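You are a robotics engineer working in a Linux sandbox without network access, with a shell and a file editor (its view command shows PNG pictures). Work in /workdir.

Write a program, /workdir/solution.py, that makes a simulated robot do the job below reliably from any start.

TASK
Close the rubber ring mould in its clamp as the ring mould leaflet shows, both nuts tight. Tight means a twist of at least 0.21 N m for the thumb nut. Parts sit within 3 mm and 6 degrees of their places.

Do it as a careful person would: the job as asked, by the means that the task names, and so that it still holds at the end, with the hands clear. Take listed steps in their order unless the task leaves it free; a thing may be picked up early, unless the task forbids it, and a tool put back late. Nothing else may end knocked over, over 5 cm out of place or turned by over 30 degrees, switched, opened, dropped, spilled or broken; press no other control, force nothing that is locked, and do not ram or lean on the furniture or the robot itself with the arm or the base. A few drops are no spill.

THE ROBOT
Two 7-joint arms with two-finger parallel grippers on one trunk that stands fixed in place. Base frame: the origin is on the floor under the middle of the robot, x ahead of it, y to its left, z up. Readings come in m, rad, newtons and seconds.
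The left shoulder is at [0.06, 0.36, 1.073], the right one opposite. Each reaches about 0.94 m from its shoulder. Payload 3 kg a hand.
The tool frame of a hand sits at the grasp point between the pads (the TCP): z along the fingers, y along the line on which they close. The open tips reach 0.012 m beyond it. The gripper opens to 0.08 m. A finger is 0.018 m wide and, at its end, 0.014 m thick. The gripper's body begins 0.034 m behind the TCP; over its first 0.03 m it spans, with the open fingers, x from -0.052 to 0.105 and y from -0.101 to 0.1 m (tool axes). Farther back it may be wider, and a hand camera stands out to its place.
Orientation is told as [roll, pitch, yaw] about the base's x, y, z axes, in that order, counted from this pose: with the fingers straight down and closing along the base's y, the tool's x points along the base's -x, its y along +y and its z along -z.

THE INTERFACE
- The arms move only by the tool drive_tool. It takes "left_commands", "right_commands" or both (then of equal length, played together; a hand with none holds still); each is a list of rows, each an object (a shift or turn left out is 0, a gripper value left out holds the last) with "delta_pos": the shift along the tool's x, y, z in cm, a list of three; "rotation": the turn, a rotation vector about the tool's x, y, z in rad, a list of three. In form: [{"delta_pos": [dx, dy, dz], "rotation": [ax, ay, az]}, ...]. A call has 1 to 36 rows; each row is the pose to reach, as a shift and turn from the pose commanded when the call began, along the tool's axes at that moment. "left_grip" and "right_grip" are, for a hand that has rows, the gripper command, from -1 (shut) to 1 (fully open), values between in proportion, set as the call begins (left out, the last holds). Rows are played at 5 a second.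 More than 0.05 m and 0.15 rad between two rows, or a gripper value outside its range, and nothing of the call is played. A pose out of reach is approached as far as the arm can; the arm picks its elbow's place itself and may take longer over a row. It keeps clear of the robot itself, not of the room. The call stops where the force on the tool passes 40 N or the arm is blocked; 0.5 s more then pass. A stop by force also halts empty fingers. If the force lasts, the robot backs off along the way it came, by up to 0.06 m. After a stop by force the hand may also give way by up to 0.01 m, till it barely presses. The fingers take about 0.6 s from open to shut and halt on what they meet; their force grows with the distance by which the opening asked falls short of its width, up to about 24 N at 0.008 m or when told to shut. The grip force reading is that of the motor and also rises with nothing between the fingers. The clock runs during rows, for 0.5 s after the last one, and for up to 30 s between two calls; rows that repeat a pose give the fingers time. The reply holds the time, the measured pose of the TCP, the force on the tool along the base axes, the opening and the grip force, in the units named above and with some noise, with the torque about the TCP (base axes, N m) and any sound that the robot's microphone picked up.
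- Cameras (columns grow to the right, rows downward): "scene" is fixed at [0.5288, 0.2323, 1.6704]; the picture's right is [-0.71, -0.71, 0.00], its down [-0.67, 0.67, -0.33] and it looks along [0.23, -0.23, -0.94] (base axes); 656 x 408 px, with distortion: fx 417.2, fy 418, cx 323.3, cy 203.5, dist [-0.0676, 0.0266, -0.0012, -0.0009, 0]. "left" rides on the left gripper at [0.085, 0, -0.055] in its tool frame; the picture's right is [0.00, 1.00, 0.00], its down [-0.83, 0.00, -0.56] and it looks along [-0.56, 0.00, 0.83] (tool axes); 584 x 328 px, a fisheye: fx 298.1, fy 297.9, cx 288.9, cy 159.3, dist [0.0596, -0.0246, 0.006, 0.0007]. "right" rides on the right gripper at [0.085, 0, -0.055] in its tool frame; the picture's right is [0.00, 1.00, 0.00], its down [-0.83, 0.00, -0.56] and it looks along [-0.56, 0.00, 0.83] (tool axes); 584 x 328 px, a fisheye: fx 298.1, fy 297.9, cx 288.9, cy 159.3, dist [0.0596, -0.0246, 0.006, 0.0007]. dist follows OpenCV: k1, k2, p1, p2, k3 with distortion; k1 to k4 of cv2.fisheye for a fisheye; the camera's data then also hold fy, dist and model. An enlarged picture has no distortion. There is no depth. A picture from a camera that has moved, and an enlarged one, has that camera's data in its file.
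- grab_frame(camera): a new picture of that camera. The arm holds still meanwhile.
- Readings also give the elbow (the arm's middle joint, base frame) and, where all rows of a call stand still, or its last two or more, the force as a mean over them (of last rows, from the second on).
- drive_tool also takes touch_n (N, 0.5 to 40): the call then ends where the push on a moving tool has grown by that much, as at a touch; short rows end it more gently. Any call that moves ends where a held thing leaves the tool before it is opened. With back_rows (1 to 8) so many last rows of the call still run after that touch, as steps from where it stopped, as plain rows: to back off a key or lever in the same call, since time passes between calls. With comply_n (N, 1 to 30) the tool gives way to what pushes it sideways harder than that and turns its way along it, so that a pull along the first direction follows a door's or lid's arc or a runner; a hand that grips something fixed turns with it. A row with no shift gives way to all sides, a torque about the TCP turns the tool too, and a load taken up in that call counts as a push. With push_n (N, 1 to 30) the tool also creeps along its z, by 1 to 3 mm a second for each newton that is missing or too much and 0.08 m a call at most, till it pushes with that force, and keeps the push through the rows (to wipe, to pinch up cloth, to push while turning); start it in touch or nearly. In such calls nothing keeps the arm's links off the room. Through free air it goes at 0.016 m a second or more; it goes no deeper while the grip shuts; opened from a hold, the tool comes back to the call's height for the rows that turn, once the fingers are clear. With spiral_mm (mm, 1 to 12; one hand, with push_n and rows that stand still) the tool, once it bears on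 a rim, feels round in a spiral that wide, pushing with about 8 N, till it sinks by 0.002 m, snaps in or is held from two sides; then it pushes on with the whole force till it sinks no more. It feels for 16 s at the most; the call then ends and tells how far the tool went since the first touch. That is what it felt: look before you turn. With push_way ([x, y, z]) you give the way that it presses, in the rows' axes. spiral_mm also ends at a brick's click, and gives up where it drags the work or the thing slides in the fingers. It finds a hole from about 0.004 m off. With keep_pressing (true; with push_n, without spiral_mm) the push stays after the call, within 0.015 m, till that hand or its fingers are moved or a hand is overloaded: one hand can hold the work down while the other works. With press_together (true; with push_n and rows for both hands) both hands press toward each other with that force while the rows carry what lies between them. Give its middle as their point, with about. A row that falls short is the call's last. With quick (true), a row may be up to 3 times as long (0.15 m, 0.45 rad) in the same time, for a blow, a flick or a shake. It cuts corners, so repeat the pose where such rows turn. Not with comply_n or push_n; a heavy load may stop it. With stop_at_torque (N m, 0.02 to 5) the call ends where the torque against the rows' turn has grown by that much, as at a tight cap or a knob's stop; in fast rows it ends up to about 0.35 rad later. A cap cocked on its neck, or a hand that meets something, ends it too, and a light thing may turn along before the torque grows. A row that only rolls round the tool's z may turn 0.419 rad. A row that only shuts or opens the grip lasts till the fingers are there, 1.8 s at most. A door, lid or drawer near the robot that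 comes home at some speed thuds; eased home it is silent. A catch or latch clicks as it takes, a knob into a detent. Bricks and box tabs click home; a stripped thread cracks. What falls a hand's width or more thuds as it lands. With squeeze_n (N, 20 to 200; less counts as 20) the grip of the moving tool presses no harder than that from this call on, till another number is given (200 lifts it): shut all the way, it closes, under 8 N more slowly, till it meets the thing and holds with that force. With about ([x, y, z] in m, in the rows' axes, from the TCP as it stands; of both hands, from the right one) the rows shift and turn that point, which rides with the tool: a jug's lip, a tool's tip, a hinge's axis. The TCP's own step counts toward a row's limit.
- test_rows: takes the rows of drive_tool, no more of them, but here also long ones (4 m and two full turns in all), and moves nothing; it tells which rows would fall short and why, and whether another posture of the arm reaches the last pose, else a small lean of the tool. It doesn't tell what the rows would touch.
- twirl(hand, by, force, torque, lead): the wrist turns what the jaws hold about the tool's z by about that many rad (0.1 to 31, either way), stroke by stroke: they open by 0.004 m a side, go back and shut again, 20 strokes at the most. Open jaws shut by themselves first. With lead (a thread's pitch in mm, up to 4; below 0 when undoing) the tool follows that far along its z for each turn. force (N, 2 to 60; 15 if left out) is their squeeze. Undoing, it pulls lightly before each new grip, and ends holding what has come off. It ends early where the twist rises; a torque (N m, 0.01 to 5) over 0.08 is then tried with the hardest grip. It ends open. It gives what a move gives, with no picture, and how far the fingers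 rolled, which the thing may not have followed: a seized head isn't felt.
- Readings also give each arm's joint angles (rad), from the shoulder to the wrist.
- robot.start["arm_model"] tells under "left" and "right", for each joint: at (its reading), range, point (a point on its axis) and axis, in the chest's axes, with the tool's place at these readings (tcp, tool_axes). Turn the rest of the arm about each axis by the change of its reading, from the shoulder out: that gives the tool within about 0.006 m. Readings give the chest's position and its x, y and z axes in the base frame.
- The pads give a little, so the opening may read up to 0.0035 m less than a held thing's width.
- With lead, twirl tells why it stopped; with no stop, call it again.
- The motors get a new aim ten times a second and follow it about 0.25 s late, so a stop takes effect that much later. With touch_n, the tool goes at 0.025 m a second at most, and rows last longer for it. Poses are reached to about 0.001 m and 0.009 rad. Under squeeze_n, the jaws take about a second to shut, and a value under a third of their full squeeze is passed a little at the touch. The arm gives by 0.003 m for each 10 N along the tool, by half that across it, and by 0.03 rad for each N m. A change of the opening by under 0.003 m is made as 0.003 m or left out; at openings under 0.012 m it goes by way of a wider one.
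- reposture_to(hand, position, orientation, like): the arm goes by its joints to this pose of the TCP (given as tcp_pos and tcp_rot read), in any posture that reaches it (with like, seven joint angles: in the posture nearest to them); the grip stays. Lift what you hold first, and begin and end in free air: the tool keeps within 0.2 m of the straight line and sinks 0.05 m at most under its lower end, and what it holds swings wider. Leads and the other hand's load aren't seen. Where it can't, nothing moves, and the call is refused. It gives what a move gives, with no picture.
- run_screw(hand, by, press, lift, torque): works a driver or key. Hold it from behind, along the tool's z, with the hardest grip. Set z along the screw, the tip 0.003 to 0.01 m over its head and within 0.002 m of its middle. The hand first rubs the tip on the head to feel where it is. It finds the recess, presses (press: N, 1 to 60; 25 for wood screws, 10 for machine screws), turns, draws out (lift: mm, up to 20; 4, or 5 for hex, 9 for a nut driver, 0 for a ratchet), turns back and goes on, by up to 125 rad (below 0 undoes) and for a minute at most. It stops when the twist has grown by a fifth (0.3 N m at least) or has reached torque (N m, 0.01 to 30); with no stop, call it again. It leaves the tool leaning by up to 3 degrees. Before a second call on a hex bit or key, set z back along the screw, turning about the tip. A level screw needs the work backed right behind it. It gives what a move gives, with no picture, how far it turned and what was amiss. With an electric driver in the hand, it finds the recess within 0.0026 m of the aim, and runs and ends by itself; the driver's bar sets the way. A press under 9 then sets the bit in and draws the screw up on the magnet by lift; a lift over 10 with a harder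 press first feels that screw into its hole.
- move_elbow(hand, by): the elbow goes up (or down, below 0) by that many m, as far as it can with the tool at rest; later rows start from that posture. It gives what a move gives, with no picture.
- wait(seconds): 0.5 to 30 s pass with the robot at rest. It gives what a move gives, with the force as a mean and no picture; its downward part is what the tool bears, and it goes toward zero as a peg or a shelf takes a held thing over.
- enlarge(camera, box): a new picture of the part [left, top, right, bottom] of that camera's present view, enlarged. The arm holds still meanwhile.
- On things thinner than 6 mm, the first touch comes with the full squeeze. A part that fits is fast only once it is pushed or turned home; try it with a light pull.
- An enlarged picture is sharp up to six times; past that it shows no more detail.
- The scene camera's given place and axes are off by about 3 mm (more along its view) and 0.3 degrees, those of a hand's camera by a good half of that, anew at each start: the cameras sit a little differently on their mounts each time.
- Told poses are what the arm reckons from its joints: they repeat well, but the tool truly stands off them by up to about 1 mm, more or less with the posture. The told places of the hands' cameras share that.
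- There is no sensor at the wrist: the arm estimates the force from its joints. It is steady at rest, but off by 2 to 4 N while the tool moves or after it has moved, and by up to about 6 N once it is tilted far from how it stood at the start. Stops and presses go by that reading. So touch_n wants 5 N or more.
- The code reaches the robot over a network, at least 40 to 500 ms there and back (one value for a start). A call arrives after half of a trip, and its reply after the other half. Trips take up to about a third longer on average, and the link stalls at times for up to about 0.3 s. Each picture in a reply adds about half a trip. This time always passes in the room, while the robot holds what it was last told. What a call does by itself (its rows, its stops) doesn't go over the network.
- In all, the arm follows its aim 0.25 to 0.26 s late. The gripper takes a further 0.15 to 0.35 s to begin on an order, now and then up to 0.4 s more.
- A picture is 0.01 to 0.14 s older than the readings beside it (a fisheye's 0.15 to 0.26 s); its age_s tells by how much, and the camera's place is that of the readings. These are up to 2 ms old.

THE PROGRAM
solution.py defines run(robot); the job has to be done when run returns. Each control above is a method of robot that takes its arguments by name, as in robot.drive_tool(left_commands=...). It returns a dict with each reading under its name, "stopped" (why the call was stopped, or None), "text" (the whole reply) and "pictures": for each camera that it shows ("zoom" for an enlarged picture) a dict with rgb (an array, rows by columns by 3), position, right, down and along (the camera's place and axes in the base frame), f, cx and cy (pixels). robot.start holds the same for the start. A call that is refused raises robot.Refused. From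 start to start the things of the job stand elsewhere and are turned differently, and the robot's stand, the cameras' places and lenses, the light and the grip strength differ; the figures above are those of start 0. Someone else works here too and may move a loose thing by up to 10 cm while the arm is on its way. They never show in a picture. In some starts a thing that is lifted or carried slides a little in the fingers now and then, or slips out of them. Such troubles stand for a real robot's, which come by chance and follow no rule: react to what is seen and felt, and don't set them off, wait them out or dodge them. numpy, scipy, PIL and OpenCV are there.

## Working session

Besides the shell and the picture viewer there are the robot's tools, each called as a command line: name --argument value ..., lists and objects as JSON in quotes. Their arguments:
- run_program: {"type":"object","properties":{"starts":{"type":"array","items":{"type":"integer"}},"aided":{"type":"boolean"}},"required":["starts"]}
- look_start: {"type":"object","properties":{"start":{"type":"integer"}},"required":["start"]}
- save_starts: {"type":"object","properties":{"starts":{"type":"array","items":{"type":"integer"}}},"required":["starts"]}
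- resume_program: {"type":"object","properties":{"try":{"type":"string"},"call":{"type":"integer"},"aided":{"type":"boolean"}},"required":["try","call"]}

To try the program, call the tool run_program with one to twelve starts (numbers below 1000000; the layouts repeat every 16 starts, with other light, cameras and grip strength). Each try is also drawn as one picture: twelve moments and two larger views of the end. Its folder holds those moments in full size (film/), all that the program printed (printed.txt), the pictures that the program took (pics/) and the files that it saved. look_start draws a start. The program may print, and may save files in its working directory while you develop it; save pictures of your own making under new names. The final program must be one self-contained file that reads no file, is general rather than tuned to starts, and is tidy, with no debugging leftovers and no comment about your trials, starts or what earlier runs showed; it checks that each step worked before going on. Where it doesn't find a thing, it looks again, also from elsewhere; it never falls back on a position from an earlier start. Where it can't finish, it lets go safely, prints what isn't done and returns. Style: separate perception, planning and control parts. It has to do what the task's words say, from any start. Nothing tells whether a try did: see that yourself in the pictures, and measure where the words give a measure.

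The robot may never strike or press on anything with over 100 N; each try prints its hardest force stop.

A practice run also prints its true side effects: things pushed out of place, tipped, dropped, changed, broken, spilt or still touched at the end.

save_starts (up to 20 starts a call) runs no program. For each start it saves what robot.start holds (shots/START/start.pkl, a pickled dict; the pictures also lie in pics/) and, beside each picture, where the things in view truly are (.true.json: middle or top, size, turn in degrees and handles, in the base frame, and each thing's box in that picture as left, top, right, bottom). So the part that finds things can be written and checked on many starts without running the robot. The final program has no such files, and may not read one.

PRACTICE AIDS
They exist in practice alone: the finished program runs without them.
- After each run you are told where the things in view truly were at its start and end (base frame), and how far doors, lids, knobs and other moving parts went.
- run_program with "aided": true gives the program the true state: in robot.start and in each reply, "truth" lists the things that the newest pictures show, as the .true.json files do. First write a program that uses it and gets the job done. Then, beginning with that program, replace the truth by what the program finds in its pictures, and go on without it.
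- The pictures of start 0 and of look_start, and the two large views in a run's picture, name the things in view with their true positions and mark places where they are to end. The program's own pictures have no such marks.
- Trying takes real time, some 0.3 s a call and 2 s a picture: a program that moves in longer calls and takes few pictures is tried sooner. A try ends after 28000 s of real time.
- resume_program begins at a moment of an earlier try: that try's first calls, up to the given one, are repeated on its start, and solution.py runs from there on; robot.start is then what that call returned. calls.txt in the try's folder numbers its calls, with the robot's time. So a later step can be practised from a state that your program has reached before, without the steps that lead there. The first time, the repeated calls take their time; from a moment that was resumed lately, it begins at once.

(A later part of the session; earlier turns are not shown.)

```bash
cd /workdir; cat src/30_fit.py src/35_find.py
```

```text
# ======================================================================================
# Perception
# ======================================================================================

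class Grid:
    """A map of the table from above: rows run along x, columns along y."""

    CELL, LOW, SHAPE = 2 * MM, np.array([0.2, -0.7]), (520, 700)

    @classmethod
    def cells(cls, points):
        cells = np.clip(np.rint((points[..., :2] - cls.LOW) / cls.CELL), 0, np.subtract(cls.SHAPE, 1)).astype(int)
        return cells[..., 0], cells[..., 1]

    @classmethod
    def place(cls, cell):
        return cls.LOW + np.asarray(cell) * cls.CELL

    @classmethod
    def paint(cls, image, points, value):
        """Fill the convex hull of the points."""
        corners = np.rint(16 * (points[:, :2] - cls.LOW)[:, ::-1] / cls.CELL).astype(np.int32)
        return cv2.fillConvexPoly(image, cv2.convexHull(corners), value, shift=4)

    @classmethod
    def depth_inside(cls, mask):
        return cv2.distanceTransform(mask.astype(np.uint8), cv2.DIST_L2, 5) * cls.CELL


class View:
    """An undistorted picture, the camera's pose, and the things that may stand in its way."""

    def __init__(self, picture, camera, blockers=()):
        self.rgb = np.asarray(picture["rgb"], np.uint8)
        self.image = cv2.GaussianBlur(self.rgb.astype(np.float32), (0, 0), 0.8)
        self.focal = np.array([picture["f"], picture.get("fy", picture["f"])])
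        self.centre = np.array([picture["cx"], picture["cy"]])
        self.camera, self.blockers = camera, list(blockers)

    @classmethod
    def imagined(cls, camera, blockers):
        """A blank view of about the field of a hand's camera, to tell what it would show."""
        return cls({"rgb": np.zeros((60, 110, 3)), "f": 50.0, "cx": 55.0, "cy": 30.0}, camera, blockers)

    @property
    def eye(self):
        return self.camera[:3, 3]

    def local(self, points):
        return (points - self.eye) @ self.camera[:3, :3]

    def project(self, points):
        local = self.local(points)
        return self.centre + self.focal * local[..., :2] / np.maximum(local[..., 2:], 1e-3)

    def on_level(self, pixels, z):
        """Where the rays through the pixels meet a level plane."""
        slopes = (np.asarray(pixels) - self.centre) / self.focal
        rays = np.concatenate([slopes, np.ones_like(slopes[..., :1])], -1) @ self.camera[:3, :3].T
        return self.eye + rays * (z - self.eye[2]) / np.minimum(rays[..., 2:], -1e-3)

    def contains(self, pixels, border=4):
        return ((pixels > border) & (pixels < np.array(self.rgb.shape[1::-1]) - 1 - border)).all(-1)

    def sample(self, pixels, image=None):
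        image = self.image if image is None else image
        flat = np.asarray(pixels, np.float32).reshape(-1, 2)
        padded = np.resize(flat, (int(np.ceil(len(flat) / 512)) or 1, 512, 2))
        values = cv2.remap(image, padded[..., 0], padded[..., 1], cv2.INTER_LINEAR, borderMode=cv2.BORDER_REPLICATE)
        return values.reshape(-1, *image.shape[2:])[:len(flat)].reshape(*np.shape(pixels)[:-1], *image.shape[2:])

    def hidden(self, points, things, margin):
        hidden = np.zeros(len(points), bool)
        for solids, pose in things:
            back = inverse(pose)
            eye, local = transform(back, self.eye), transform(back, points)
            for solid in solids:
                hidden |= solid.hides(eye, local, margin)
        return hidden

    def clear_of(self, points, others):
        """Which points are in the picture, with neither the hand nor another thing before them."""
        return self.contains(self.project(points)) & ~self.hidden(points, list(others) + self.blockers, 0.8 * MM)

    def shadow_of(self, things, margin):
        """The pixels that the things cover."""
        mask = np.zeros(self.rgb.shape[:2], np.uint8)
        for solids, pose in things:
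            for solid in solids:
                points = transform(pose, solid.grown(margin).skin(30 * MM))
                if self.local(points)[:, 2].min() > 0.02:
                    cv2.fillConvexPoly(mask, cv2.convexHull(self.project(points).round().astype(np.int32)), 1)
        return mask > 0

    @cached_property
    def unblocked(self):
        return ~self.shadow_of(self.blockers, 2 * MM)

    @cached_property
    def colours(self):
        """A mask for each colour that matters."""
        hue, saturation, value = np.moveaxis(cv2.cvtColor(self.image / 255, cv2.COLOR_RGB2HSV), -1, 0)
        blue = (hue > 190) & (hue < 240) & (saturation > 0.22)
        light = np.median(value[blue]) if blue.mean() > 0.02 else 0.45
        return {"table": blue,
                "pink": ((hue > 315) | (hue < 10)) & (saturation > 0.17) & (saturation < 0.6),
                "gold": (hue > 12) & (hue < 80) & (saturation > 0.3),
                "steel": (saturation < 0.22) & (value > 0.7 * light),
                "black": (saturation < 0.26) & (value < 0.9 * light)}

    def from_above(self, mask, z):
        """The mask laid onto the map's grid at height z, with NaN where the view shows nothing."""
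        plane = np.array([[0, Grid.CELL, Grid.LOW[0] - self.eye[0]], [Grid.CELL, 0, Grid.LOW[1] - self.eye[1]],
                          [0, 0, z - self.eye[2]]])
        lens = np.array([[self.focal[0], 0, self.centre[0]], [0, self.focal[1], self.centre[1]], [0, 0, 1]])
        return cv2.warpPerspective(np.where(self.unblocked, mask, np.nan).astype(np.float32),
                                   lens @ self.camera[:3, :3].T @ plane, Grid.SHAPE[::-1],
                                   flags=cv2.INTER_LINEAR | cv2.WARP_INVERSE_MAP, borderValue=np.nan)


def own_edges(view, shape, pose, others):
    eye = transform(inverse(pose), view.eye)
    edges = np.concatenate([shape.edges] + [side.flanks(eye) for side in shape.round_sides])
    points = transform(pose, edges[:, :3])
    facing = np.abs((unit(edges[:, :3] - eye) * edges[:, 3:]).sum(-1)) < 0.97
    return edges[facing & view.clear_of(points, others) & ~view.hidden(points, [(shape.solids, pose)], -0.25 * MM)]


def visible_edges(view, shape, pose, others):
    """The samples of the edges of the shape and its riders that the view shows, in the shape's own frame."""
    members = [(shape, np.eye(4)), *shape.riders]
    bodies = [(member.solids, pose @ offset) for member, offset in members]
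    shown = []
    for index, (member, offset) in enumerate(members):
        edges = own_edges(view, member, pose @ offset, [*others, *bodies[:index], *bodies[index + 1:]])
        shown.append(np.hstack([transform(offset, edges[:, :3]), edges[:, 3:] @ offset[:3, :3].T]))
    return np.concatenate(shown)


def projected_edges(view, edges, pose):
    """The edge samples as points, pixels and unit normals in the picture."""
    points = transform(pose, edges[:, :3])
    pixels = view.project(points)
    along = unit(view.project(points + 0.1 * MM * edges[:, 3:] @ pose[:3, :3].T) - pixels)
    return points, pixels, np.stack([-along[:, 1], along[:, 0]], -1)


def nearest_steps(view, pixels, normals, reach):
    """How far along each normal the colour steps most sharply, and how clear that step is (0 to 1)."""
    offsets = np.arange(-reach - 2, reach + 3)
    along = np.stack([normals[:, 1], -normals[:, 0]], -1)
    grid = (pixels[:, None, None] + offsets[None, :, None, None] * normals[:, None, None]
            + np.array([-2, 0, 2])[None, None, :, None] * along[:, None, None])
    profile = view.sample(grid).mean(2)
    steps = np.linalg.norm(profile[:, 2:] - profile[:, :-2], axis=-1)
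    contrast = steps[:, 1:-1] / (profile[:, 2:-2].mean(-1) + 40)
    peaks = (steps[:, 1:-1] >= steps[:, :-2]) & (steps[:, 1:-1] > steps[:, 2:])
    merit = peaks * np.minimum(contrast, 0.5) * np.exp(-0.7 * (offsets[2:-2] / reach) ** 2)
    rows, best = np.arange(len(pixels)), merit.argmax(1)
    before, peak, after = (steps[rows, best + k] for k in range(3))
    fraction = 0.5 * (before - after) / np.minimum(before - 2 * peak + after, -1e-6)
    clarity = peaks[rows, best] * np.clip((contrast[rows, best] - 0.035) / 0.1, 0, 1)
    return offsets[2:-2][best] + np.clip(fraction, -0.5, 0.5), clarity


def edge_equations(view, edges, pose, reach):
    """Pixel misfits of the edges, their weights, and their slopes for a step of the part and of the camera."""
    points, pixels, normals = projected_edges(view, edges, pose)
    local = view.local(points)
    reach = int(np.clip(reach * view.focal[0] / local[:, 2].mean(), 3, 30))
    misfits, clarity = nearest_steps(view, pixels, normals, reach)
    slope = normals * view.focal / local[:, 2:]
    slope = np.column_stack([slope, -(slope * local[:, :2]).sum(-1) / local[:, 2]])
    world = slope @ view.camera[:3, :3].T
    by_part = np.hstack([world, np.cross(points - pose[:3, 3], world)])
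    by_camera = -np.hstack([slope, np.cross(local, slope)])
    return misfits, clarity, by_part, by_camera, reach


def solve_robustly(slopes, misfits, clarity, scale, prior_weights, prior_misfits):
    """Least squares that discounts stray edges; all edges together count as a few dozen measurements."""
    step = np.zeros(slopes.shape[1])
    share = min(1.0, 60 / max(clarity.sum(), 1)) / 0.5 ** 2
    for width in (2 * scale, scale, scale):
        weights = share * clarity / (1 + ((misfits - slopes @ step) / width) ** 2) ** 2
        normal = (slopes * weights[:, None]).T @ slopes + prior_weights
        step = np.linalg.solve(normal, slopes.T @ (weights * misfits) + prior_weights @ prior_misfits)
    return step


def pose_difference(target, pose):
    return np.concatenate([target[:3, 3] - pose[:3, 3], rotation_vector(target[:3, :3] @ pose[:3, :3].T)])


def fit_pose(views, shape, pose, leeway, others=(), anchor=None, reach=2 * MM, axes=np.eye(3)):
    """Draw the shape's edges onto those in the views; leeway says how far the pose may leave the anchor.

    Leeway is three shifts and three turns along the given axes. Returns the pose and the share of the visible edges that the pictures bear out.
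    """
    anchor = pose if anchor is None else anchor
    frame = np.kron(np.eye(2), axes)
    prior = frame @ np.diag(np.asarray(leeway) ** -2.0) @ frame.T
    support = 0.0
    for stage in (1, 1, 0.6, 0.6, 0.3, 0.3, 0.2):
        shown = [(view, visible_edges(view, shape, pose, others)) for view in views]
        equations = [edge_equations(view, edges, pose, stage * reach) for view, edges in shown if len(edges) > 8]
        if not equations:
            return pose, 0.0
        misfits, clarity, slopes = (np.concatenate([part[k] for part in equations]) for k in range(3))
        scale = max(1.2, 0.35 * max(part[4] for part in equations))
        step = solve_robustly(slopes, misfits, clarity, scale, prior, pose_difference(anchor, pose))
        support = float((np.minimum(2 * clarity, 1) * (np.abs(misfits - slopes @ step) < 1.3)).mean())
        pose = nudged(pose, step)
    return pose, support


def fit_mount(views, shape, pose, others):
    """The small shift and turn of the camera on its mount that makes all views of one resting part agree.

    Returns it with the part's pose and the support that the views then give.
    """
    views, told = [copy.copy(view) for view in views], [view.camera for view in views]
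    pose = fit_pose(views, shape, pose, ANY_HEIGHT, others, reach=6 * MM)[0]
    mount = np.zeros(6)
    leeway = np.array([0.02, 0.02, 0.02, 1e-3, 1e-3, 0.3] + [1.5 * MM] * 3 + [0.003] * 3)
    for reach in (3.5, 3.5, 2, 2, 1, 1, 0.7, 0.7):
        equations = [edge_equations(view, visible_edges(view, shape, pose, others), pose, reach * MM) for view in views]
        misfits, clarity, by_part, by_camera = (np.concatenate([part[k] for part in equations]) for k in range(4))
        slopes = np.hstack([by_part, by_camera])
        prior = np.concatenate([np.zeros(3), swing_between(pose[:3, 2], UP), -mount])
        step = solve_robustly(slopes, misfits, clarity, 0.5 * equations[0][4], np.diag((0.25 * leeway) ** -2.0), prior)
        pose, mount = nudged(pose, step[:6]), mount + step[6:]
        for view, camera in zip(views, told):
            view.camera = camera @ nudged(np.eye(4), mount)
    return nudged(np.eye(4), mount), pose, np.median([fit_pose([view], shape, pose, ANY_HEIGHT, others)[1] for view in views])


ON_TABLE = (0.01, 0.01, 0.3 * MM, 0.0003, 0.0003, 0.3)
ANY_HEIGHT = (0.01, 0.01, 0.01, 0.002, 0.002, 0.3)
IN_STACK = (1 * MM, 1 * MM, 0.1 * MM, 0.0003, 0.0003, 0.02)
ON_STUD = (0.1 * MM, 0.1 * MM, 3 * MM, 0.0003, 0.0003, 0.3)
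IN_FINGERS = (1 * MM, 0.3 * MM, 2 * MM, 0.002, 0.03, 0.003)
FAIR_SUPPORT, CLEAR_SUPPORT, FULL_SUPPORT = 0.42, 0.52, 0.78


def levelled(pose):
    return flat_pose(*pose[:3, 3], yaw_of(pose))


def leeway_for(shape, leeway):
    """A round part has no turn about its axis to be found."""
    return leeway[:5] + (1e-3,) if shape.is_round else leeway


def hull_slice(views, masks, z):
    """The cells at height z that every view shows inside its mask; NaN where none looks."""
    return np.fmin.reduce([view.from_above(mask, z) for view, mask in zip(views, masks)])


def table_height(views):
    """Roughly the height at which the views agree best on where the table's top shows."""
    def discord(z):
        layers = [view.from_above(view.colours["table"], z) for view in views]
        shared = np.isfinite(layers).sum(0) > 1
        most, least = np.fmax.reduce(layers)[shared], np.fmin.reduce(layers)[shared]
        return (most - least).sum() / max(most.sum(), 1.0) if most.sum() > 2000 else 1.0

    rough = min(np.arange(0.56, 0.92, 0.02), key=discord)
    return min(rough + np.arange(-16, 17, 4) * MM, key=discord) - 4 * MM


def wide_parts(mask):
    """The parts of a map's mask that are wider than any part of the mould."""
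    return Grid.depth_inside(Grid.depth_inside(mask) <= 0.06) < 0.06


def outline_template(shape, yaw):
    """Weights that add up the cells inside the outline and take off those in a band around it."""
    corners = shape.outline @ rotation(UP * yaw)[:2, :2].T
    half = int(np.abs(corners).max() / Grid.CELL) + 4
    inside = np.zeros((8 * (2 * half + 1),) * 2, np.uint8)
    cv2.fillConvexPoly(inside, np.rint(8 * (corners[:, ::-1] / Grid.CELL + half) + 3.5).astype(np.int32), 1)
    band = (cv2.distanceTransform(1 - inside, cv2.DIST_L2, 3) < 20) & (inside == 0)
    inside, band = (cv2.resize(part.astype(np.float32), None, fx=1 / 8, fy=1 / 8, interpolation=cv2.INTER_AREA)
                    for part in (inside, band))
    return inside / inside.sum() - band / band.sum()


def outline_matches(views, shape, table, allowed, colours):
    """Poses at which the shape's outline stands out in its colours, the best first, with their scores."""
    evidence = hull_slice(views, [np.any([view.colours[name] for name in colours], 0) for view in views], table + shape.height)
    if shape.waist < shape.height:
        evidence = np.fmin(evidence, hull_slice(views, [~view.colours["table"] for view in views], table + shape.waist))
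    evidence = np.nan_to_num(evidence, nan=0.4)
    yaws = np.arange(0, np.pi, np.radians(5)) if shape.period >= np.pi else [0.0]
    scores = np.array([cv2.filter2D(evidence, -1, outline_template(shape, yaw)) for yaw in yaws])
    best = scores.max(0) * allowed
    peaks = np.argwhere((best > 0.42) & (best == ndimage.maximum_filter(best, int(shape.width / Grid.CELL))))
    peaks = sorted(map(tuple, peaks), key=lambda cell: -best[cell])[:5]
    return [(flat_pose(*Grid.place(cell), table, yaws[scores[:, cell[0], cell[1]].argmax()]), float(best[cell])) for cell in peaks]


def look_alike_turns(shape):
    """Turns that leave the outline as it is, or nearly, but not the part."""
    return {2 * np.pi: (0.0, np.pi), np.pi / 6: (0.0, np.pi / 12)}.get(shape.period, (0.0,))


def fit_any_way_round(view, shape, pose, others):
    fits = [fit_pose([view], shape, pose @ flat_pose(yaw=turn), leeway_for(shape, ON_TABLE), others, reach=4 * MM)
            for turn in look_alike_turns(shape)]
    return max(fits, key=lambda fit: fit[1])


def fit_held(view, shape, pose, axes, others):
    """Where a held part is, which may have slid or tipped between the fingers; axes are the tool's."""
    best = pose, 0.0
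    for tip, slide in itertools.product((0.0, 0.15, -0.15), (0, 3, 6, -3, 9, 12)):
        guess = nudged(pose, np.concatenate([-UP * slide * MM, axes[:, 1] * tip]))
        fit = fit_pose([view], shape, guess, leeway_for(shape, IN_FINGERS), others, reach=2.5 * MM, axes=axes)
        best = max(best, fit, key=lambda fit: fit[1])
        if best[1] > FULL_SUPPORT:
            break
    return best


def fit_view_by_view(views, shape, pose, others):
    """The mean of the fits to each view alone, which bears cameras that disagree a little."""
    shown = [len(visible_edges(view, shape, pose, others)) for view in views]
    fits = [fit_pose([view], shape, pose, leeway_for(shape, ON_TABLE), others, reach=4 * MM)
            for view, count in zip(views, shown) if count > 0.6 * max(shown)]
    weights = np.array([support for _, support in fits]) ** 3 + 1e-6
    if not fits:
        return pose, 0.0
    step = np.average([pose_difference(fitted, pose) for fitted, _ in fits], 0, weights)
    return nudged(pose, step), float(np.mean([support for _, support in fits]))


def looks_hollow(views, top):
    """Whether a brass part's top has a dark middle, as the bush's funnel has."""
    middle = top + np.concatenate([circle(radius * MM, 0, count=12)[:, :3] for radius in (1, 2.5, 4)])
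    rim = top + circle(6.5 * MM, 0, count=24)[:, :3]
    ratios = [np.percentile(view.sample(view.project(middle))[:, 0], 15) / np.median(view.sample(view.project(rim))[:, 0] + 1)
              for view in views if view.clear_of(middle, ()).all()]
    return bool(ratios) and np.median(ratios) < 0.8


def brass_top_agrees(views, shape, pose):
    return not shape.is_round or looks_hollow(views, transform(pose, UP * shape.height)) == (shape is BUSH)


def sightings(views, shape, table, allowed, others=(), colours=None):
    """Where the views show a part of this shape standing on the table: (merit, shape, pose), merit up to 1."""
    found = []
    for guess, score in outline_matches(views, shape, table, allowed, colours or [shape.colour]):
        fits = [fit_view_by_view(views, shape, guess @ flat_pose(yaw=turn), others) for turn in look_alike_turns(shape)]
        pose, support = max(fits, key=lambda fit: fit[1])
        if support > 0.45:
            found.append((support * np.sqrt(score) * (1 if brass_top_agrees(views, shape, pose) else 0.6), shape, pose))
    return found
```

```bash
cd /workdir; cat src/38_scene.py src/45_arm.py src/48_views.py
```

```text
@dataclass(eq=False)
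class Thing:
    shape: Shape
    pose: np.ndarray = None

    @property
    def name(self):
        return self.shape.name

    @property
    def position(self):
        return self.pose[:3, 3]

    def covers(self, point, margin):
        local = transform(inverse(self.pose), point)[:2].astype(np.float32)
        return cv2.pointPolygonTest((self.shape.outline / MM).astype(np.float32), tuple(local / MM), True) > -margin / MM


def nearest_equivalent(shape, pose, former):
    """Of the poses that look the same, the one that is turned least from the former."""
    if former is None or shape.is_round:
        return pose
    turn = yaw_of(former) - yaw_of(pose)
    return pose @ flat_pose(yaw=turn - wrapped(turn, shape.period))


def best_assignment(things, found):
    """For each thing a sighting of its shape or None, no two at one place, with the greatest merit in all."""
    def merit(choice):
        chosen = [sighting for sighting in choice if sighting]
        if any(np.linalg.norm(a[2][:2, 3] - b[2][:2, 3]) < 0.45 * (a[1].width + b[1].width)
               for a, b in itertools.combinations(chosen, 2)):
            return -1.0
        return sum(sighting[0] for sighting in chosen)

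    options = [[None] + [sighting for sighting in found if sighting[1] is thing.shape] for thing in things]
    return max(itertools.product(*options), key=merit)


class Scene:
    """What is known of the table and of the things on it."""

    LOW_CLUTTER, TALL_CLUTTER, CLUTTER_SLOPE = 24 * MM, 0.28, 2.8

    def __init__(self):
        self.clamp, self.yellow, self.stout, self.slim, self.pink, self.plate, self.bush = map(
            Thing, (CLAMP, YELLOW, STOUT, SLIM, PINK, PLATE, BUSH))
        self.nuts = [Thing(NUT), Thing(NUT)]
        self.parts = [self.yellow, self.stout, self.slim, self.pink, self.plate, *self.nuts, self.bush]
        self.mounted, self.held = [], None
        self.table = self.clutter = self.bare = None

    @property
    def stack(self):
        return [self.clamp] + self.mounted

    @property
    def loose(self):
        return [part for part in self.parts if part not in self.mounted and part is not self.held]

    def bodies(self, without=()):
        absent = [*without, *self.carried_with(self.held)]
        return [(thing.shape.solids, thing.pose) for thing in [self.clamp] + self.parts if thing.pose is not None and thing not in absent]

    def bodies_near(self, point, without=()):
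        return [body for body in self.bodies(without) if np.linalg.norm(body[1][:2, 3] - point[:2]) < 0.2]

    def stack_shape(self):
        back = inverse(self.clamp.pose) if self.mounted else None
        return replace(CLAMP, riders=tuple((part.shape, back @ part.pose) for part in self.mounted))

    def move_stack(self, pose):
        for part in self.mounted:
            part.pose = pose @ inverse(self.clamp.pose) @ part.pose
        self.clamp.pose = pose

    def carried_with(self, thing):
        return self.stack if thing is self.clamp else [thing]

    def put(self, thing, pose):
        if thing is self.clamp:
            self.move_stack(pose)
        thing.pose = pose

    @contextmanager
    def supposing(self):
        """Undo, on leaving, whatever was moved or mounted meanwhile."""
        poses, mounted = {thing: thing.pose for thing in [self.clamp] + self.parts}, list(self.mounted)
        yield
        self.mounted = mounted
        for thing, pose in poses.items():
            thing.pose = pose

    def set_table(self, z):
        for thing in [self.clamp] + self.parts:
            if thing.pose is not None:
                thing.pose = raised(thing.pose, z - self.table)
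        self.table = z

    def measure_table(self, views):
        self.table = table_height(views)
        heights = [fit_pose(views, shape, max(found, key=lambda sighting: sighting[0])[2], ANY_HEIGHT, reach=4 * MM)[0][2, 3]
                   for shape in (YELLOW, PINK, PLATE) if (found := sightings(views, shape, self.table, True))]
        self.table = float(np.median(heights)) if heights else self.table

    def find_stack(self, views):
        """Find the clamp, with all that is mounted in it, wherever it stands in the views."""
        colours = ["steel"] + [part.shape.colour for part in self.mounted]
        shape = self.stack_shape()
        shape.period = 2 * np.pi if self.mounted else np.pi
        found = sightings(views, shape, self.table, True, colours=colours)
        if found:
            self.move_stack(nearest_equivalent(CLAMP, max(found, key=lambda sighting: sighting[0])[2], self.clamp.pose))
        return bool(found)

    def survey(self, views):
        """Find all things anew; returns those that the views do not show."""
        if self.table is None:
            self.measure_table(views)
        bare = np.fmax.reduce([view.from_above(view.colours["table"], self.table) for view in views]) > 0.5
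        off_paper = ~wide_parts(~bare)
        placed = list(self.stack) if self.find_stack(views) else []
        missing = [] if placed else [self.clamp]
        for group in ([PLATE], [YELLOW], [PINK], [NUT], [STOUT, SLIM, BUSH]):
            things = [thing for thing in self.loose if thing.shape in group]
            others = [(thing.shape.solids, thing.pose) for thing in placed]
            found = [sighting for shape in {thing.shape for thing in things}
                     for sighting in sightings(views, shape, self.table, off_paper | (shape.width > NUT.width), others)
                     if not any(other.shape.colour == shape.colour and other.covers(sighting[2][:3, 3], 3 * MM) for other in placed)]
            for thing, sighting in zip(things, best_assignment(things, found)):
                thing.pose = sighting[2] if sighting else None
                (placed if sighting else missing).append(thing)
        self.map_clutter(views, bare)
        return missing

    def map_clutter(self, views, bare):
        """Heights for all else on the table: small things count as low, wide ones as leaning sheets."""
        layers = [view.from_above(np.where(view.shadow_of(self.bodies(), 5 * MM) & ~view.colours["table"], np.nan,
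                                           ~view.colours["table"]), self.table) for view in views]
        seen = np.isfinite(np.fmax.reduce([view.from_above(view.unblocked, self.table) for view in views]))
        strange = ndimage.binary_opening((np.fmin.reduce(layers) > 0.5) | ~seen, iterations=2)
        top = np.zeros(Grid.SHAPE, np.uint8)
        cells = np.argwhere(ndimage.binary_opening(bare, iterations=8))[:, ::-1].astype(np.int32)
        if len(cells):
            cv2.fillConvexPoly(top, cv2.boxPoints(cv2.minAreaRect(cells)).round().astype(np.int32), 1)
        strange_on_top = ndimage.binary_opening(strange & (top > 0), iterations=3)
        sheets = Grid.depth_inside(~wide_parts(strange_on_top)) < 0.03
        slope = np.minimum(self.CLUTTER_SLOPE * Grid.depth_inside(strange), self.TALL_CLUTTER)
        self.clutter = (strange_on_top * np.maximum(self.LOW_CLUTTER, slope * sheets)).astype(np.float32)
        self.bare = (top > 0) & ~strange

    def update_loose(self, thing, view):
        """Fit a loose thing close to where it was; returns whether the view bears it out."""
        others = self.bodies_near(thing.position, [thing])
        rivals = [other for other in self.loose if other.shape.is_round] if thing.shape.is_round else [thing]
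        fits = {}
        for rival in rivals:
            top = thing.position + UP * thing.shape.height
            start = view.on_level(view.project(top), self.table + rival.shape.height) - UP * rival.shape.height
            guesses = [make_pose(position, thing.pose[:3, :3]) for position in (thing.position, start)[:1 + (rival is not thing)]]
            pose, support = max((fit_any_way_round(view, rival.shape, guess, others) for guess in guesses), key=lambda fit: fit[1])
            fits[rival] = pose, support * (1 if brass_top_agrees([view], rival.shape, pose) else 0.6)
        best = max(fits, key=lambda rival: fits[rival][1] + 0.1 * (rival is thing))
        pose, support = fits[best]
        if support < CLEAR_SUPPORT:
            return False
        if best is not thing:
            thing.pose, best.pose = best.pose, pose
            return False
        thing.pose = nearest_equivalent(thing.shape, pose, thing.pose)
        return True

    def update_stack(self, views, leeway=ON_TABLE, reach=4 * MM):
        """Fit the clamp and what is mounted close to where they were; returns whether the views bear them out."""
        others = self.bodies_near(self.clamp.position, self.stack)
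        pose, support = fit_pose(views, self.stack_shape(), self.clamp.pose, leeway, others, levelled(self.clamp.pose), reach)
        if support < FAIR_SUPPORT:
            return False
        self.move_stack(pose)
        for thing in self.stack:
            others = self.bodies_near(thing.position, [thing])
            shown = max(len(visible_edges(view, thing.shape, thing.pose, others)) for view in views)
            if self.mounted and shown > 0.3 * len(thing.shape.edges) and thing.shape is not NUT:
                pose, support = fit_pose(views, thing.shape, levelled(thing.pose), leeway_for(thing.shape, IN_STACK), others, reach=1.5 * MM)
                thing.pose = pose if support > FAIR_SUPPORT else thing.pose
        return True

    def update_nut(self, nut, view):
        """Find how high a nut stands on its stud; returns whether the view bears it out."""
        stud = min((transform(self.clamp.pose, (*stud, 0.0)) for stud in STUDS), key=lambda foot: np.linalg.norm(foot - nut.position))
        others = self.bodies_near(nut.position, [nut])
        fits = [fit_pose([view], NUT, flat_pose(*stud + UP * height, yaw), ON_STUD, others)
                for height in np.linspace(PLATE_TOP, THREAD_START, 4) for yaw in look_alike_turns(NUT)]
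        pose, support = max(fits, key=lambda fit: fit[1])
        if support > FAIR_SUPPORT:
            nut.pose = pose
        return support > FAIR_SUPPORT

    def play_under(self, nut):
        """The gap between a nut and the plate."""
        return nut.position[2] - self.plate.position[2] - PLATE_HEIGHT

    def label_share(self, view, side):
        """How much of one long side of the clamp shows paper, where bare steel mirrors the table; None if hidden."""
        points = transform(self.clamp.pose, [(x * MM, side * 45.3 * MM, z * MM) for x in range(-40, 41, 2) for z in (4, 5.5, 7)])
        points = points[view.clear_of(points, self.bodies_near(self.clamp.position, [self.clamp]))]
        if len(points) < 50:
            return None
        return 1 - float(view.sample(view.project(points), view.colours["table"].astype(np.float32)).mean())
# ======================================================================================
# Planning
# ======================================================================================

class Reach:
    """What one arm can reach, and the paths of its tool."""

    STRETCH_MARGIN = 0.009
    ROLL_MARGIN = 0.25

    def __init__(self, model, chest):
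        points = np.array(model["point"]) + chest
        axes = np.array(model["axis"])
        start = make_pose(np.array(model["tcp"]) + chest, np.array(model["tool_axes"]).T)
        wrist = transform(inverse(start), points[5])
        self.shoulder = points[0]
        self.stretch = np.linalg.norm(points[3] - points[0]) + np.linalg.norm(points[5] - points[3])
        self.wrist_back, self.wrist_aside = -wrist[2], np.hypot(*wrist[:2])
        roll = np.arctan2(wrist[1], wrist[0])
        self.roll_range = np.sort(roll - np.sign(axes[6] @ start[:3, 2]) * (np.array(model["range"][6]) - model["at"][6]))

    def _outward(self, pose):
        """The direction from the wrist to the tool's axis, with the elbow up."""
        along = pose[:3, 2]
        forearm = unit(unit(pose[:3, 3] - self.wrist_back * along - self.shoulder) - 0.25 * UP)
        return unit(forearm - (forearm @ along) * along)

    def slack(self, pose):
        """How much farther the arm could still stretch at this pose."""
        wrist = pose[:3, 3] - self.wrist_back * pose[:3, 2] - self.wrist_aside * self._outward(pose)
        return self.stretch - self.STRETCH_MARGIN - np.linalg.norm(wrist - self.shoulder)

    def roll(self, pose):
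        """The last joint's turn at this pose, counted anticlockwise from above."""
        outward = self._outward(pose) @ pose[:3, :3]
        middle = self.roll_range.mean()
        return middle + wrapped(np.arctan2(-outward[1], -outward[0]) - middle)

    def roll_slack(self, pose):
        roll = self.roll(pose)
        return min(roll - self.roll_range[0], self.roll_range[1] - roll) - self.ROLL_MARGIN

    def allows(self, pose):
        return self.slack(pose) > 0 and self.roll_slack(pose) > 0

    def _swing_and_twist(self, pose):
        swing = swing_between(-UP, pose[:3, 2])
        twist = yaw_of(rotation(-swing) @ pose[:3, :3] @ FINGERS_DOWN)
        offset = pose[:3, 3] - self.shoulder
        expected = np.arctan2(offset[1], offset[0]) + self.roll(pose)
        return np.append(swing, expected + wrapped(twist - expected))

    def path(self, start, end, step, turn_step=0.12):
        """Poses from start to end that ease in and out and roll the way that the wrist allows."""
        first, last = self._swing_and_twist(start), self._swing_and_twist(end)
        travel = end[:3, 3] - start[:3, 3]
        length = max(np.linalg.norm(travel) / step, np.linalg.norm(last - first) / turn_step)
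        count = int(np.ceil(length)) + (2 if length > 2 else 0) or 1
        pace = np.minimum(1, np.minimum(np.arange(count) + 1, count - np.arange(count)) / 3) if length > 2 else np.ones(count)
        pace = pace if pace.sum() >= length else np.insert(pace, count // 2, 1.0)
        poses = []
        for share in np.cumsum(pace) / pace.sum():
            turn = first + share * (last - first)
            poses.append(make_pose(start[:3, 3] + share * travel, rotation(turn[:3]) @ tool_axes(turn[3])))
        return poses


class Viewpoints:
    """Tool poses from which one hand's camera sees what is needed."""

    SURVEY_ROUNDS = ([(0.52, 0.16, 0.0, -0.48), (0.76, 0.16, 0.0, -0.30)],
                     [(0.86, 0.04, 0.0, -0.05), (0.60, 0.34, 0.0, -0.45), (0.60, -0.05, -0.5, -0.35)])

    def __init__(self, reach, camera_on_tool):
        self.reach, self.camera_on_tool = reach, camera_on_tool

    def aimed_at(self, target, distance, yaw, tilt=0.0):
        axes = tool_axes(yaw, tilt)
        return make_pose(target - axes @ transform(self.camera_on_tool, (0, 0, distance)), axes)

    def usable(self, tool, terrain, skin):
        return (self.reach.slack(tool) > 8 * MM and self.reach.roll_slack(tool) > 0
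                and terrain.clearances(transform(tool, skin))[2] > 10 * MM)

    def survey(self, round_number, height):
        outward = np.sign(self.reach.shoulder[1])
        tools = [self.aimed_at(np.array([x, outward * y, height - 0.43]), 0.44, outward * yaw, tilt)
                 for x, y, yaw, tilt in self.SURVEY_ROUNDS[round_number]]
        return [tool for tool in tools if self.reach.allows(tool)]

    def all_round(self, target, terrain):
        """Views of the target from all sides, in the order of the wrist's roll."""
        offset = target - self.reach.shoulder
        rolls = np.linspace(self.reach.roll_range[0] + 0.55, self.reach.roll_range[1] - 0.55, 4)
        tools = [self.aimed_at(target, 0.19, np.arctan2(offset[1], offset[0]) + roll) for roll in rolls]
        tools.insert(2, self.aimed_at(target, 0.24, np.arctan2(offset[1], offset[0]) + rolls.mean(), -0.45))
        return [tool for tool in tools if self.usable(tool, terrain, hand_skin(FULL_OPENING))]

    def facing(self, target, normal, terrain):
        """A view down onto an upright face, or None."""
        ahead = np.arctan2(-normal[1], -normal[0])
        tools = (self.aimed_at(target, 0.21, ahead + turn, tilt) for turn in (0, 0.4, -0.4, 0.7, -0.7) for tilt in (0.1, -0.1))
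        return next((tool for tool in tools if self.usable(tool, terrain, hand_skin(FULL_OPENING))), None)

    def of_stack(self, scene, over, terrain, skin, blockers):
        """Near the tool pose over, the one that shows most of the stack past the hand and what it holds."""
        def worth(tool):
            view = View.imagined(tool @ self.camera_on_tool, [(solids, tool @ pose) for solids, pose in blockers])
            shown = len(visible_edges(view, shape, scene.clamp.pose, ()))
            return np.log(shown + 1) - 3 * np.linalg.norm(tool[:3, 3] - over[:3, 3])

        shape = scene.stack_shape()
        ahead, aside = (unit(over[:3, axis] * (1, 1, 0)) for axis in (0, 1))
        tools = [shifted(over, -back * ahead + side * aside + up * UP) for back in (0.0, 0.03, 0.06)
                 for side in (0.0, 0.06, -0.06, 0.11, -0.11) for up in (0.05, 0.08, 0.11)]
        return max((tool for tool in tools if self.usable(tool, terrain, skin)), key=worth, default=raised(over, 0.08))
```

```bash
cd /workdir; cat src/47_plan.py
```

```text
FINGER_GAP = 4 * MM
HOVER = 45 * MM
TIP_HEIGHTS = {CLAMP: 13.5 * MM, YELLOW: 6 * MM, PINK: 2.5 * MM, PLATE: 2 * MM, STOUT: 10 * MM, SLIM: 10 * MM,
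               NUT: 4 * MM, BUSH: 21 * MM}
GRIP_OFFSETS = {CLAMP: (9 * MM,), YELLOW: (0.0, 6 * MM, -6 * MM), PINK: (0.0, 6 * MM, -6 * MM), PLATE: (0.0, 6 * MM, -6 * MM)}
TILTS = (0.0, -0.2, 0.2, -0.35, 0.35, -0.5, -0.65)
ALL_YAWS = np.radians(np.arange(0, 360, 15))


@lru_cache
def hand_skin(opening):
    """Points on the hand in the tool's frame; all but the fingers are drawn a little too large."""
    fingers = [solid.skin(5 * MM) for solid in hand_solids(opening) if all(solid is not part for part in HAND_BODY)]
    return np.concatenate(fingers + [solid.grown(3 * MM).skin(9 * MM) for solid in HAND_BODY + [HAND_CAMERA]])


@lru_cache
def footprint(shape):
    return np.unique(shape.solids[0].skin(10 * MM) * (1, 1, 0), axis=0)


class Terrain:
    """The height of all that stands on the table, widened by a tight, a fair and a wide margin."""

    def __init__(self, scene, without=()):
        heights = np.zeros(Grid.SHAPE, np.float32)
        skins = [transform(pose, solid.skin(1.0)) for solids, pose in scene.bodies(without) for solid in solids]
        for skin in sorted(skins, key=lambda points: points[:, 2].max()):
            Grid.paint(heights, skin, float(skin[:, 2].max() - scene.table))
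        self.heights, self.table = np.maximum(heights, scene.clutter), scene.table
        self.room = Grid.depth_inside((self.heights == 0) & scene.bare)
        sunk = np.where(self.heights > 0, self.heights, np.float32(-3 * MM))
        self.levels = [cv2.dilate(sunk, cv2.getStructuringElement(cv2.MORPH_ELLIPSE, (size, size))) for size in (3, 7, 13)]

    def clearances(self, points):
        cells = Grid.cells(points)
        return np.array([(points[:, 2] - level[cells]).min() for level in self.levels]) - self.table

    def room_around(self, shape, pose):
        """How wide a strip of bare table would lie around the part at this pose."""
        return float(self.room[Grid.cells(transform(pose, footprint(shape)))].min())


def pose_cost(reach, terrain, tool, skin):
    """Low for a pose well within reach and clear of everything, infinite for one that cannot be taken."""
    slack, roll_slack = reach.slack(tool), reach.roll_slack(tool)
    if slack < 0 or roll_slack < 0:
        return np.inf
    touching = terrain.clearances(transform(tool, skin)) < 0.5 * MM
    if touching[0]:
        return np.inf
    return 1.5 * touching[1] + 0.5 * touching[2] + 10 * max(0.0, 0.05 - slack) + 200 * max(0.0, 0.012 - slack) + 0.5 * max(0.0, 1 - roll_slack)


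def route(reach, terrain, start, goal, skin, step):
    """Poses that rise as far as needed, cross over all things, and come down on the goal."""
    for level in np.arange(min(start[2, 3], goal[2, 3]), terrain.table + 0.36, 10 * MM):
        first, last = (raised(pose, max(0.0, level - pose[2, 3])) for pose in (start, goal))
        if all(terrain.clearances(transform(pose, skin))[2] > 10 * MM for pose in [first] + reach.path(first, last, 12 * MM, 0.1)):
            corners = [start, first, last, goal]
            return [pose for a, b in zip(corners, corners[1:]) if not np.allclose(a, b) for pose in reach.path(a, b, step)]
    return reach.path(start, goal, step)


@dataclass
class Place:
    """Where a part is to go: a pose on a host, or on the table. It may first catch as high as entry above it."""

    offset: np.ndarray
    host: Thing = None
    entry: float = 0.0

    @property
    def pose(self):
        return self.offset if self.host is None else self.host.pose @ self.offset


@dataclass
class Move:
    """One pick and place; grip is the tool's pose in the part's frame."""

    side: str
    thing: Thing
    grip: np.ndarray
    place: Place
    cost: float


@dataclass
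class Drag:
    """The fingertips are set down behind a thing, at the tool pose start, and draw it along the table by shift."""

    side: str
    thing: Thing
    start: np.ndarray
    opening: float
    shift: np.ndarray
    cost: float


@dataclass
class Turn:
    """A part's turn in the job as foreseen: its place, what will stand around then, and the move that does it."""

    thing: Thing
    place: Place
    terrain: Terrain
    move: Move


def assembly_steps(scene):
    """The parts and their places, in the leaflet's order."""
    sunk = HALF_HEIGHT - BORE_DEPTH
    return [(scene.yellow, Place(flat_pose(z=BASE_TOP), scene.clamp, RIB_TOP - BASE_TOP)),
            (scene.stout, Place(flat_pose(*STOUT_BORE, sunk), scene.yellow, BORE_DEPTH)),
            (scene.slim, Place(flat_pose(*SLIM_BORE, sunk), scene.yellow, BORE_DEPTH)),
            (scene.pink, Place(flat_pose(z=HALF_HEIGHT), scene.yellow, STOUT.height - BORE_DEPTH)),
            (scene.plate, Place(flat_pose(z=PLATE_TOP - PLATE_HEIGHT), scene.clamp, STUD_TOP - PLATE_TOP + PLATE_HEIGHT)),
            *[(nut, Place(flat_pose(*stud, THREAD_START), scene.clamp, STUD_TOP - THREAD_START)) for nut, stud in zip(scene.nuts, STUDS)],
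            (scene.bush, Place(flat_pose(*SPRUE, HALF_HEIGHT + PLATE_HEIGHT - STEM_LENGTH), scene.pink, STEM_LENGTH))]


def grip_pose(shape, yaw, tilt=0.0, offset=0.0):
    height = TIP_HEIGHTS[shape] + FINGER_TIP * np.cos(tilt) + 9.5 * MM * abs(np.sin(tilt))
    return flat_pose(yaw=yaw) @ make_pose((-offset, 0, height), tool_axes(0.0, tilt))


def grip_yaws(shape):
    if shape.is_round:
        return ALL_YAWS
    return ALL_YAWS[1::2] if shape is NUT else (0.0, np.pi)


class Planner:
    """Chooses hands, grips, free spots and viewpoints."""

    def __init__(self, scene, reaches):
        self.scene, self.reaches = scene, reaches

    def grip_costs(self, side, terrain, shape, pose, yaws, tilt, offset):
        skin = hand_skin(shape.width + 2 * FINGER_GAP)
        costs = {yaw: pose_cost(self.reaches[side], terrain, pose @ grip_pose(shape, yaw, tilt, offset), skin) for yaw in yaws}
        return {yaw: cost for yaw, cost in costs.items() if np.isfinite(cost)}

    def move_to(self, thing, place, terrain):
        """The best single pick and place that takes the thing there, or None."""
        shape = thing.shape
        any_turn = shape.period < np.pi
        tilts = TILTS[:1] if shape is NUT and place.host else TILTS
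        best = None
        for tilt, offset, side in itertools.product(tilts, GRIP_OFFSETS.get(shape, (0.0,)), self.reaches):
            base = (8 if any_turn else 14) * abs(tilt) + 50 * abs(offset)
            if best and base >= best.cost:
                continue
            picks = self.grip_costs(side, terrain, shape, thing.pose, grip_yaws(shape), tilt, offset)
            puts = picks and self.grip_costs(side, terrain, shape, place.pose, ALL_YAWS if any_turn else (0.0, np.pi), tilt, offset)
            for (pick_yaw, pick_cost), (put_yaw, put_cost) in itertools.product(picks.items(), puts.items()):
                if any_turn or abs(wrapped(put_yaw - pick_yaw, shape.period)) < 0.01:
                    turn = abs(wrapped(yaw_of(place.pose) + put_yaw - yaw_of(thing.pose) - pick_yaw))
                    cost = base + pick_cost + put_cost + 0.1 * turn
                    if best is None or cost < best.cost:
                        turned = replace(place, offset=place.offset @ flat_pose(yaw=put_yaw - pick_yaw))
                        best = Move(side, thing, grip_pose(shape, pick_yaw, tilt, offset), turned, cost)
        return best

    def foresee(self):
        """Play the rest of the job through; returns each remaining part's turn."""
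        turns = []
        with self.scene.supposing():
            for thing, place in assembly_steps(self.scene):
                if thing not in self.scene.mounted:
                    terrain = Terrain(self.scene, [thing])
                    fixed = replace(place, host=Thing(place.host.shape, place.host.pose))
                    turns.append(Turn(thing, fixed, terrain, None if thing.pose is None else self.move_to(thing, place, terrain)))
                    thing.pose = place.pose
                    self.scene.mounted.append(thing)
        return turns

    def onward_cost(self, turn, pose):
        move = self.move_to(Thing(turn.thing.shape, pose), turn.place, turn.terrain)
        return move.cost if move else np.inf

    def free_spots(self, thing, terrain, turns, wanted):
        """Wanted poses on bare table, the nearest and roomiest first and no two alike, with their costs."""
        spots = []
        for shift in itertools.product(np.arange(-0.3, 0.301, 0.015), repeat=2):
            position = np.append(thing.position[:2] + shift, self.scene.table)
            if terrain.room[Grid.cells(position)] > thing.shape.width / 2 + 12 * MM:
                for turn in turns:
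                    pose = flat_pose(*position, yaw_of(thing.pose) + turn)
                    room = terrain.room_around(thing.shape, pose)
                    if room > 12 * MM:
                        spots.append((15 * np.hypot(*shift) + 0.5 * abs(turn) + 50 * max(0.0, 0.03 - room), turn, pose))
        given = []
        for cost, turn, pose in sorted(spots, key=lambda spot: spot[0]):
            if all(turn != other or np.linalg.norm(pose[:3, 3] - near) > 0.025 for other, near in given) and wanted(pose):
                given.append((turn, pose[:3, 3]))
                yield cost, pose

    def best_spot_move(self, thing, turns, wanted, cost_after):
        """The best of the first few moves of the thing to a free spot that let the job go on, or None."""
        terrain = Terrain(self.scene, self.scene.carried_with(thing))
        moves = []
        if self.move_to(thing, Place(thing.pose), terrain):
            for cost, pose in itertools.islice(self.free_spots(thing, terrain, turns, wanted), 300):
                move = self.move_to(thing, Place(pose), terrain)
                if move and np.isfinite(total := cost + move.cost + cost_after(move.place.pose)):
                    moves.append(replace(move, cost=total))
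                if len(moves) == 14:
                    break
        return min(moves, key=lambda move: move.cost, default=None)

    def upright_slacks(self, position):
        tool = make_pose(position + UP * 16 * MM, FINGERS_DOWN)
        return np.array([reach.slack(tool) for reach in self.reaches.values()])

    def move_aside(self, turn):
        """A move to a free spot from which the part can go straight to its place in its turn, or None."""
        able = self.upright_slacks(turn.place.pose[:3, 3]) > 0
        turns = (0.0,) if turn.thing.shape.period < np.pi else np.arange(-3, 5) * np.pi / 4
        return self.best_spot_move(turn.thing, turns, lambda pose: (self.upright_slacks(pose[:3, 3])[able] > 0.02).any(),
                                   lambda pose: self.onward_cost(turn, pose))

    def drag_clear(self, turn):
        """A drag that brings a flat part out to where it can be gripped, or None."""
        thing, drags = turn.thing, []
        terrain = Terrain(self.scene, [thing])
        for quarter, distance in itertools.product(range(4), np.arange(20, 100, 10) * MM):
            frame = thing.pose @ flat_pose(yaw=quarter * np.pi / 2)
            behind, across = np.abs(thing.shape.outline).max(0)[::-1 if quarter % 2 else 1]
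            shift, opening = -distance * frame[:3, 0], min(1.2 * across, 0.06)
            if min(terrain.room_around(thing.shape, shifted(thing.pose, share * shift)) for share in (0.3, 0.6, 1)) < 6 * MM:
                continue
            onward = self.onward_cost(turn, shifted(thing.pose, shift))
            for side, yaw, tilt in itertools.product(self.reaches, (0.0, np.pi), TILTS[:5] if np.isfinite(onward) else ()):
                lean = abs(np.sin(tilt))
                start = frame @ make_pose((behind + FINGER_GAP + 9.5 * MM, 0, 2 * MM + FINGER_TIP * np.cos(tilt) + 9.5 * MM * lean),
                                          tool_axes(yaw, tilt))
                costs = [pose_cost(self.reaches[side], terrain, shifted(start, share * shift), hand_skin(opening)) for share in (0, 0.5, 1.1)]
                drags.append(Drag(side, thing, start, opening, shift, onward + max(costs) + 3 * lean + 20 * distance))
        return min((drag for drag in drags if np.isfinite(drag.cost)), key=lambda drag: drag.cost, default=None)

    def stands_in_another(self, thing):
        return any(other.pose is not None and other.shape.width > thing.shape.width and other.covers(thing.position, 0.0)
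                   for other in self.scene.loose)

    def studs_workable(self, pose, margin):
        """Whether an upright tool reaches both studs and can turn right round on them."""
        sweep = np.concatenate([transform(grip_pose(NUT, yaw), hand_skin(0.04))[::3] for yaw in ALL_YAWS])
        seats = [transform(pose, (*stud, PLATE_TOP)) for stud in STUDS]
        return (all(self.upright_slacks(seat).max() > margin for seat in seats)
                and all((sweep[:, 2] + PLATE_TOP - self.scene.clutter[Grid.cells(sweep + seat)]).min() > 3 * margin for seat in seats))

    def nut_grip(self, nut, favoured):
        """The hand and its upright pose for turning a nut on its stud."""
        terrain, pose = Terrain(self.scene, [nut]), flat_pose(*nut.position, yaw_of(nut.pose))
        inward = yaw_of(flat_pose(yaw=np.arctan2(*(self.scene.clamp.position - nut.position)[1::-1])) @ inverse(pose))
        options = [(cost + 0.3 * (side != favoured) + 0.2 * abs(wrapped(yaw - inward)), side, yaw) for side in self.reaches
                   for yaw, cost in self.grip_costs(side, terrain, NUT, pose, grip_yaws(NUT), 0.0, 0.0).items()]
        if not options:
            raise Trouble("a nut is out of reach")
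        _, side, yaw = min(options)
        return side, pose @ grip_pose(NUT, yaw)

    def job_cost(self, clamp_pose):
        with self.scene.supposing():
            self.scene.move_stack(clamp_pose)
            return sum(min(turn.move.cost, 8.0) if turn.move else 8.0 for turn in self.foresee())

    def clamp_move(self):
        """A move of the clamp to where its nuts can be turned; None if it stands so already."""
        if self.studs_workable(self.scene.clamp.pose, 7 * MM):
            return None
        move = self.best_spot_move(self.scene.clamp, np.arange(-3, 4) * 0.45, lambda pose: self.studs_workable(pose, 16 * MM), self.job_cost)
        if move is None and not self.studs_workable(self.scene.clamp.pose, 0.0):
            raise Trouble("there is no spot at which the clamp's nuts can be turned")
        return move

    def next_move(self):
        """What to do next: make room for a part that could not be taken in its turn, or else mount the next one."""
        turns = self.foresee()
        for turn in turns:
            if turn.thing.pose is not None and (turn.move is None or self.stands_in_another(turn.thing)):
                move = self.move_aside(turn) or (self.drag_clear(turn) if turn.thing.shape.period >= np.pi else None)
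                if move:
                    return move
        if turns[0].move is None:
            raise Trouble(f"the {turns[0].thing.name} cannot be brought to its place")
        return turns[0].move
```

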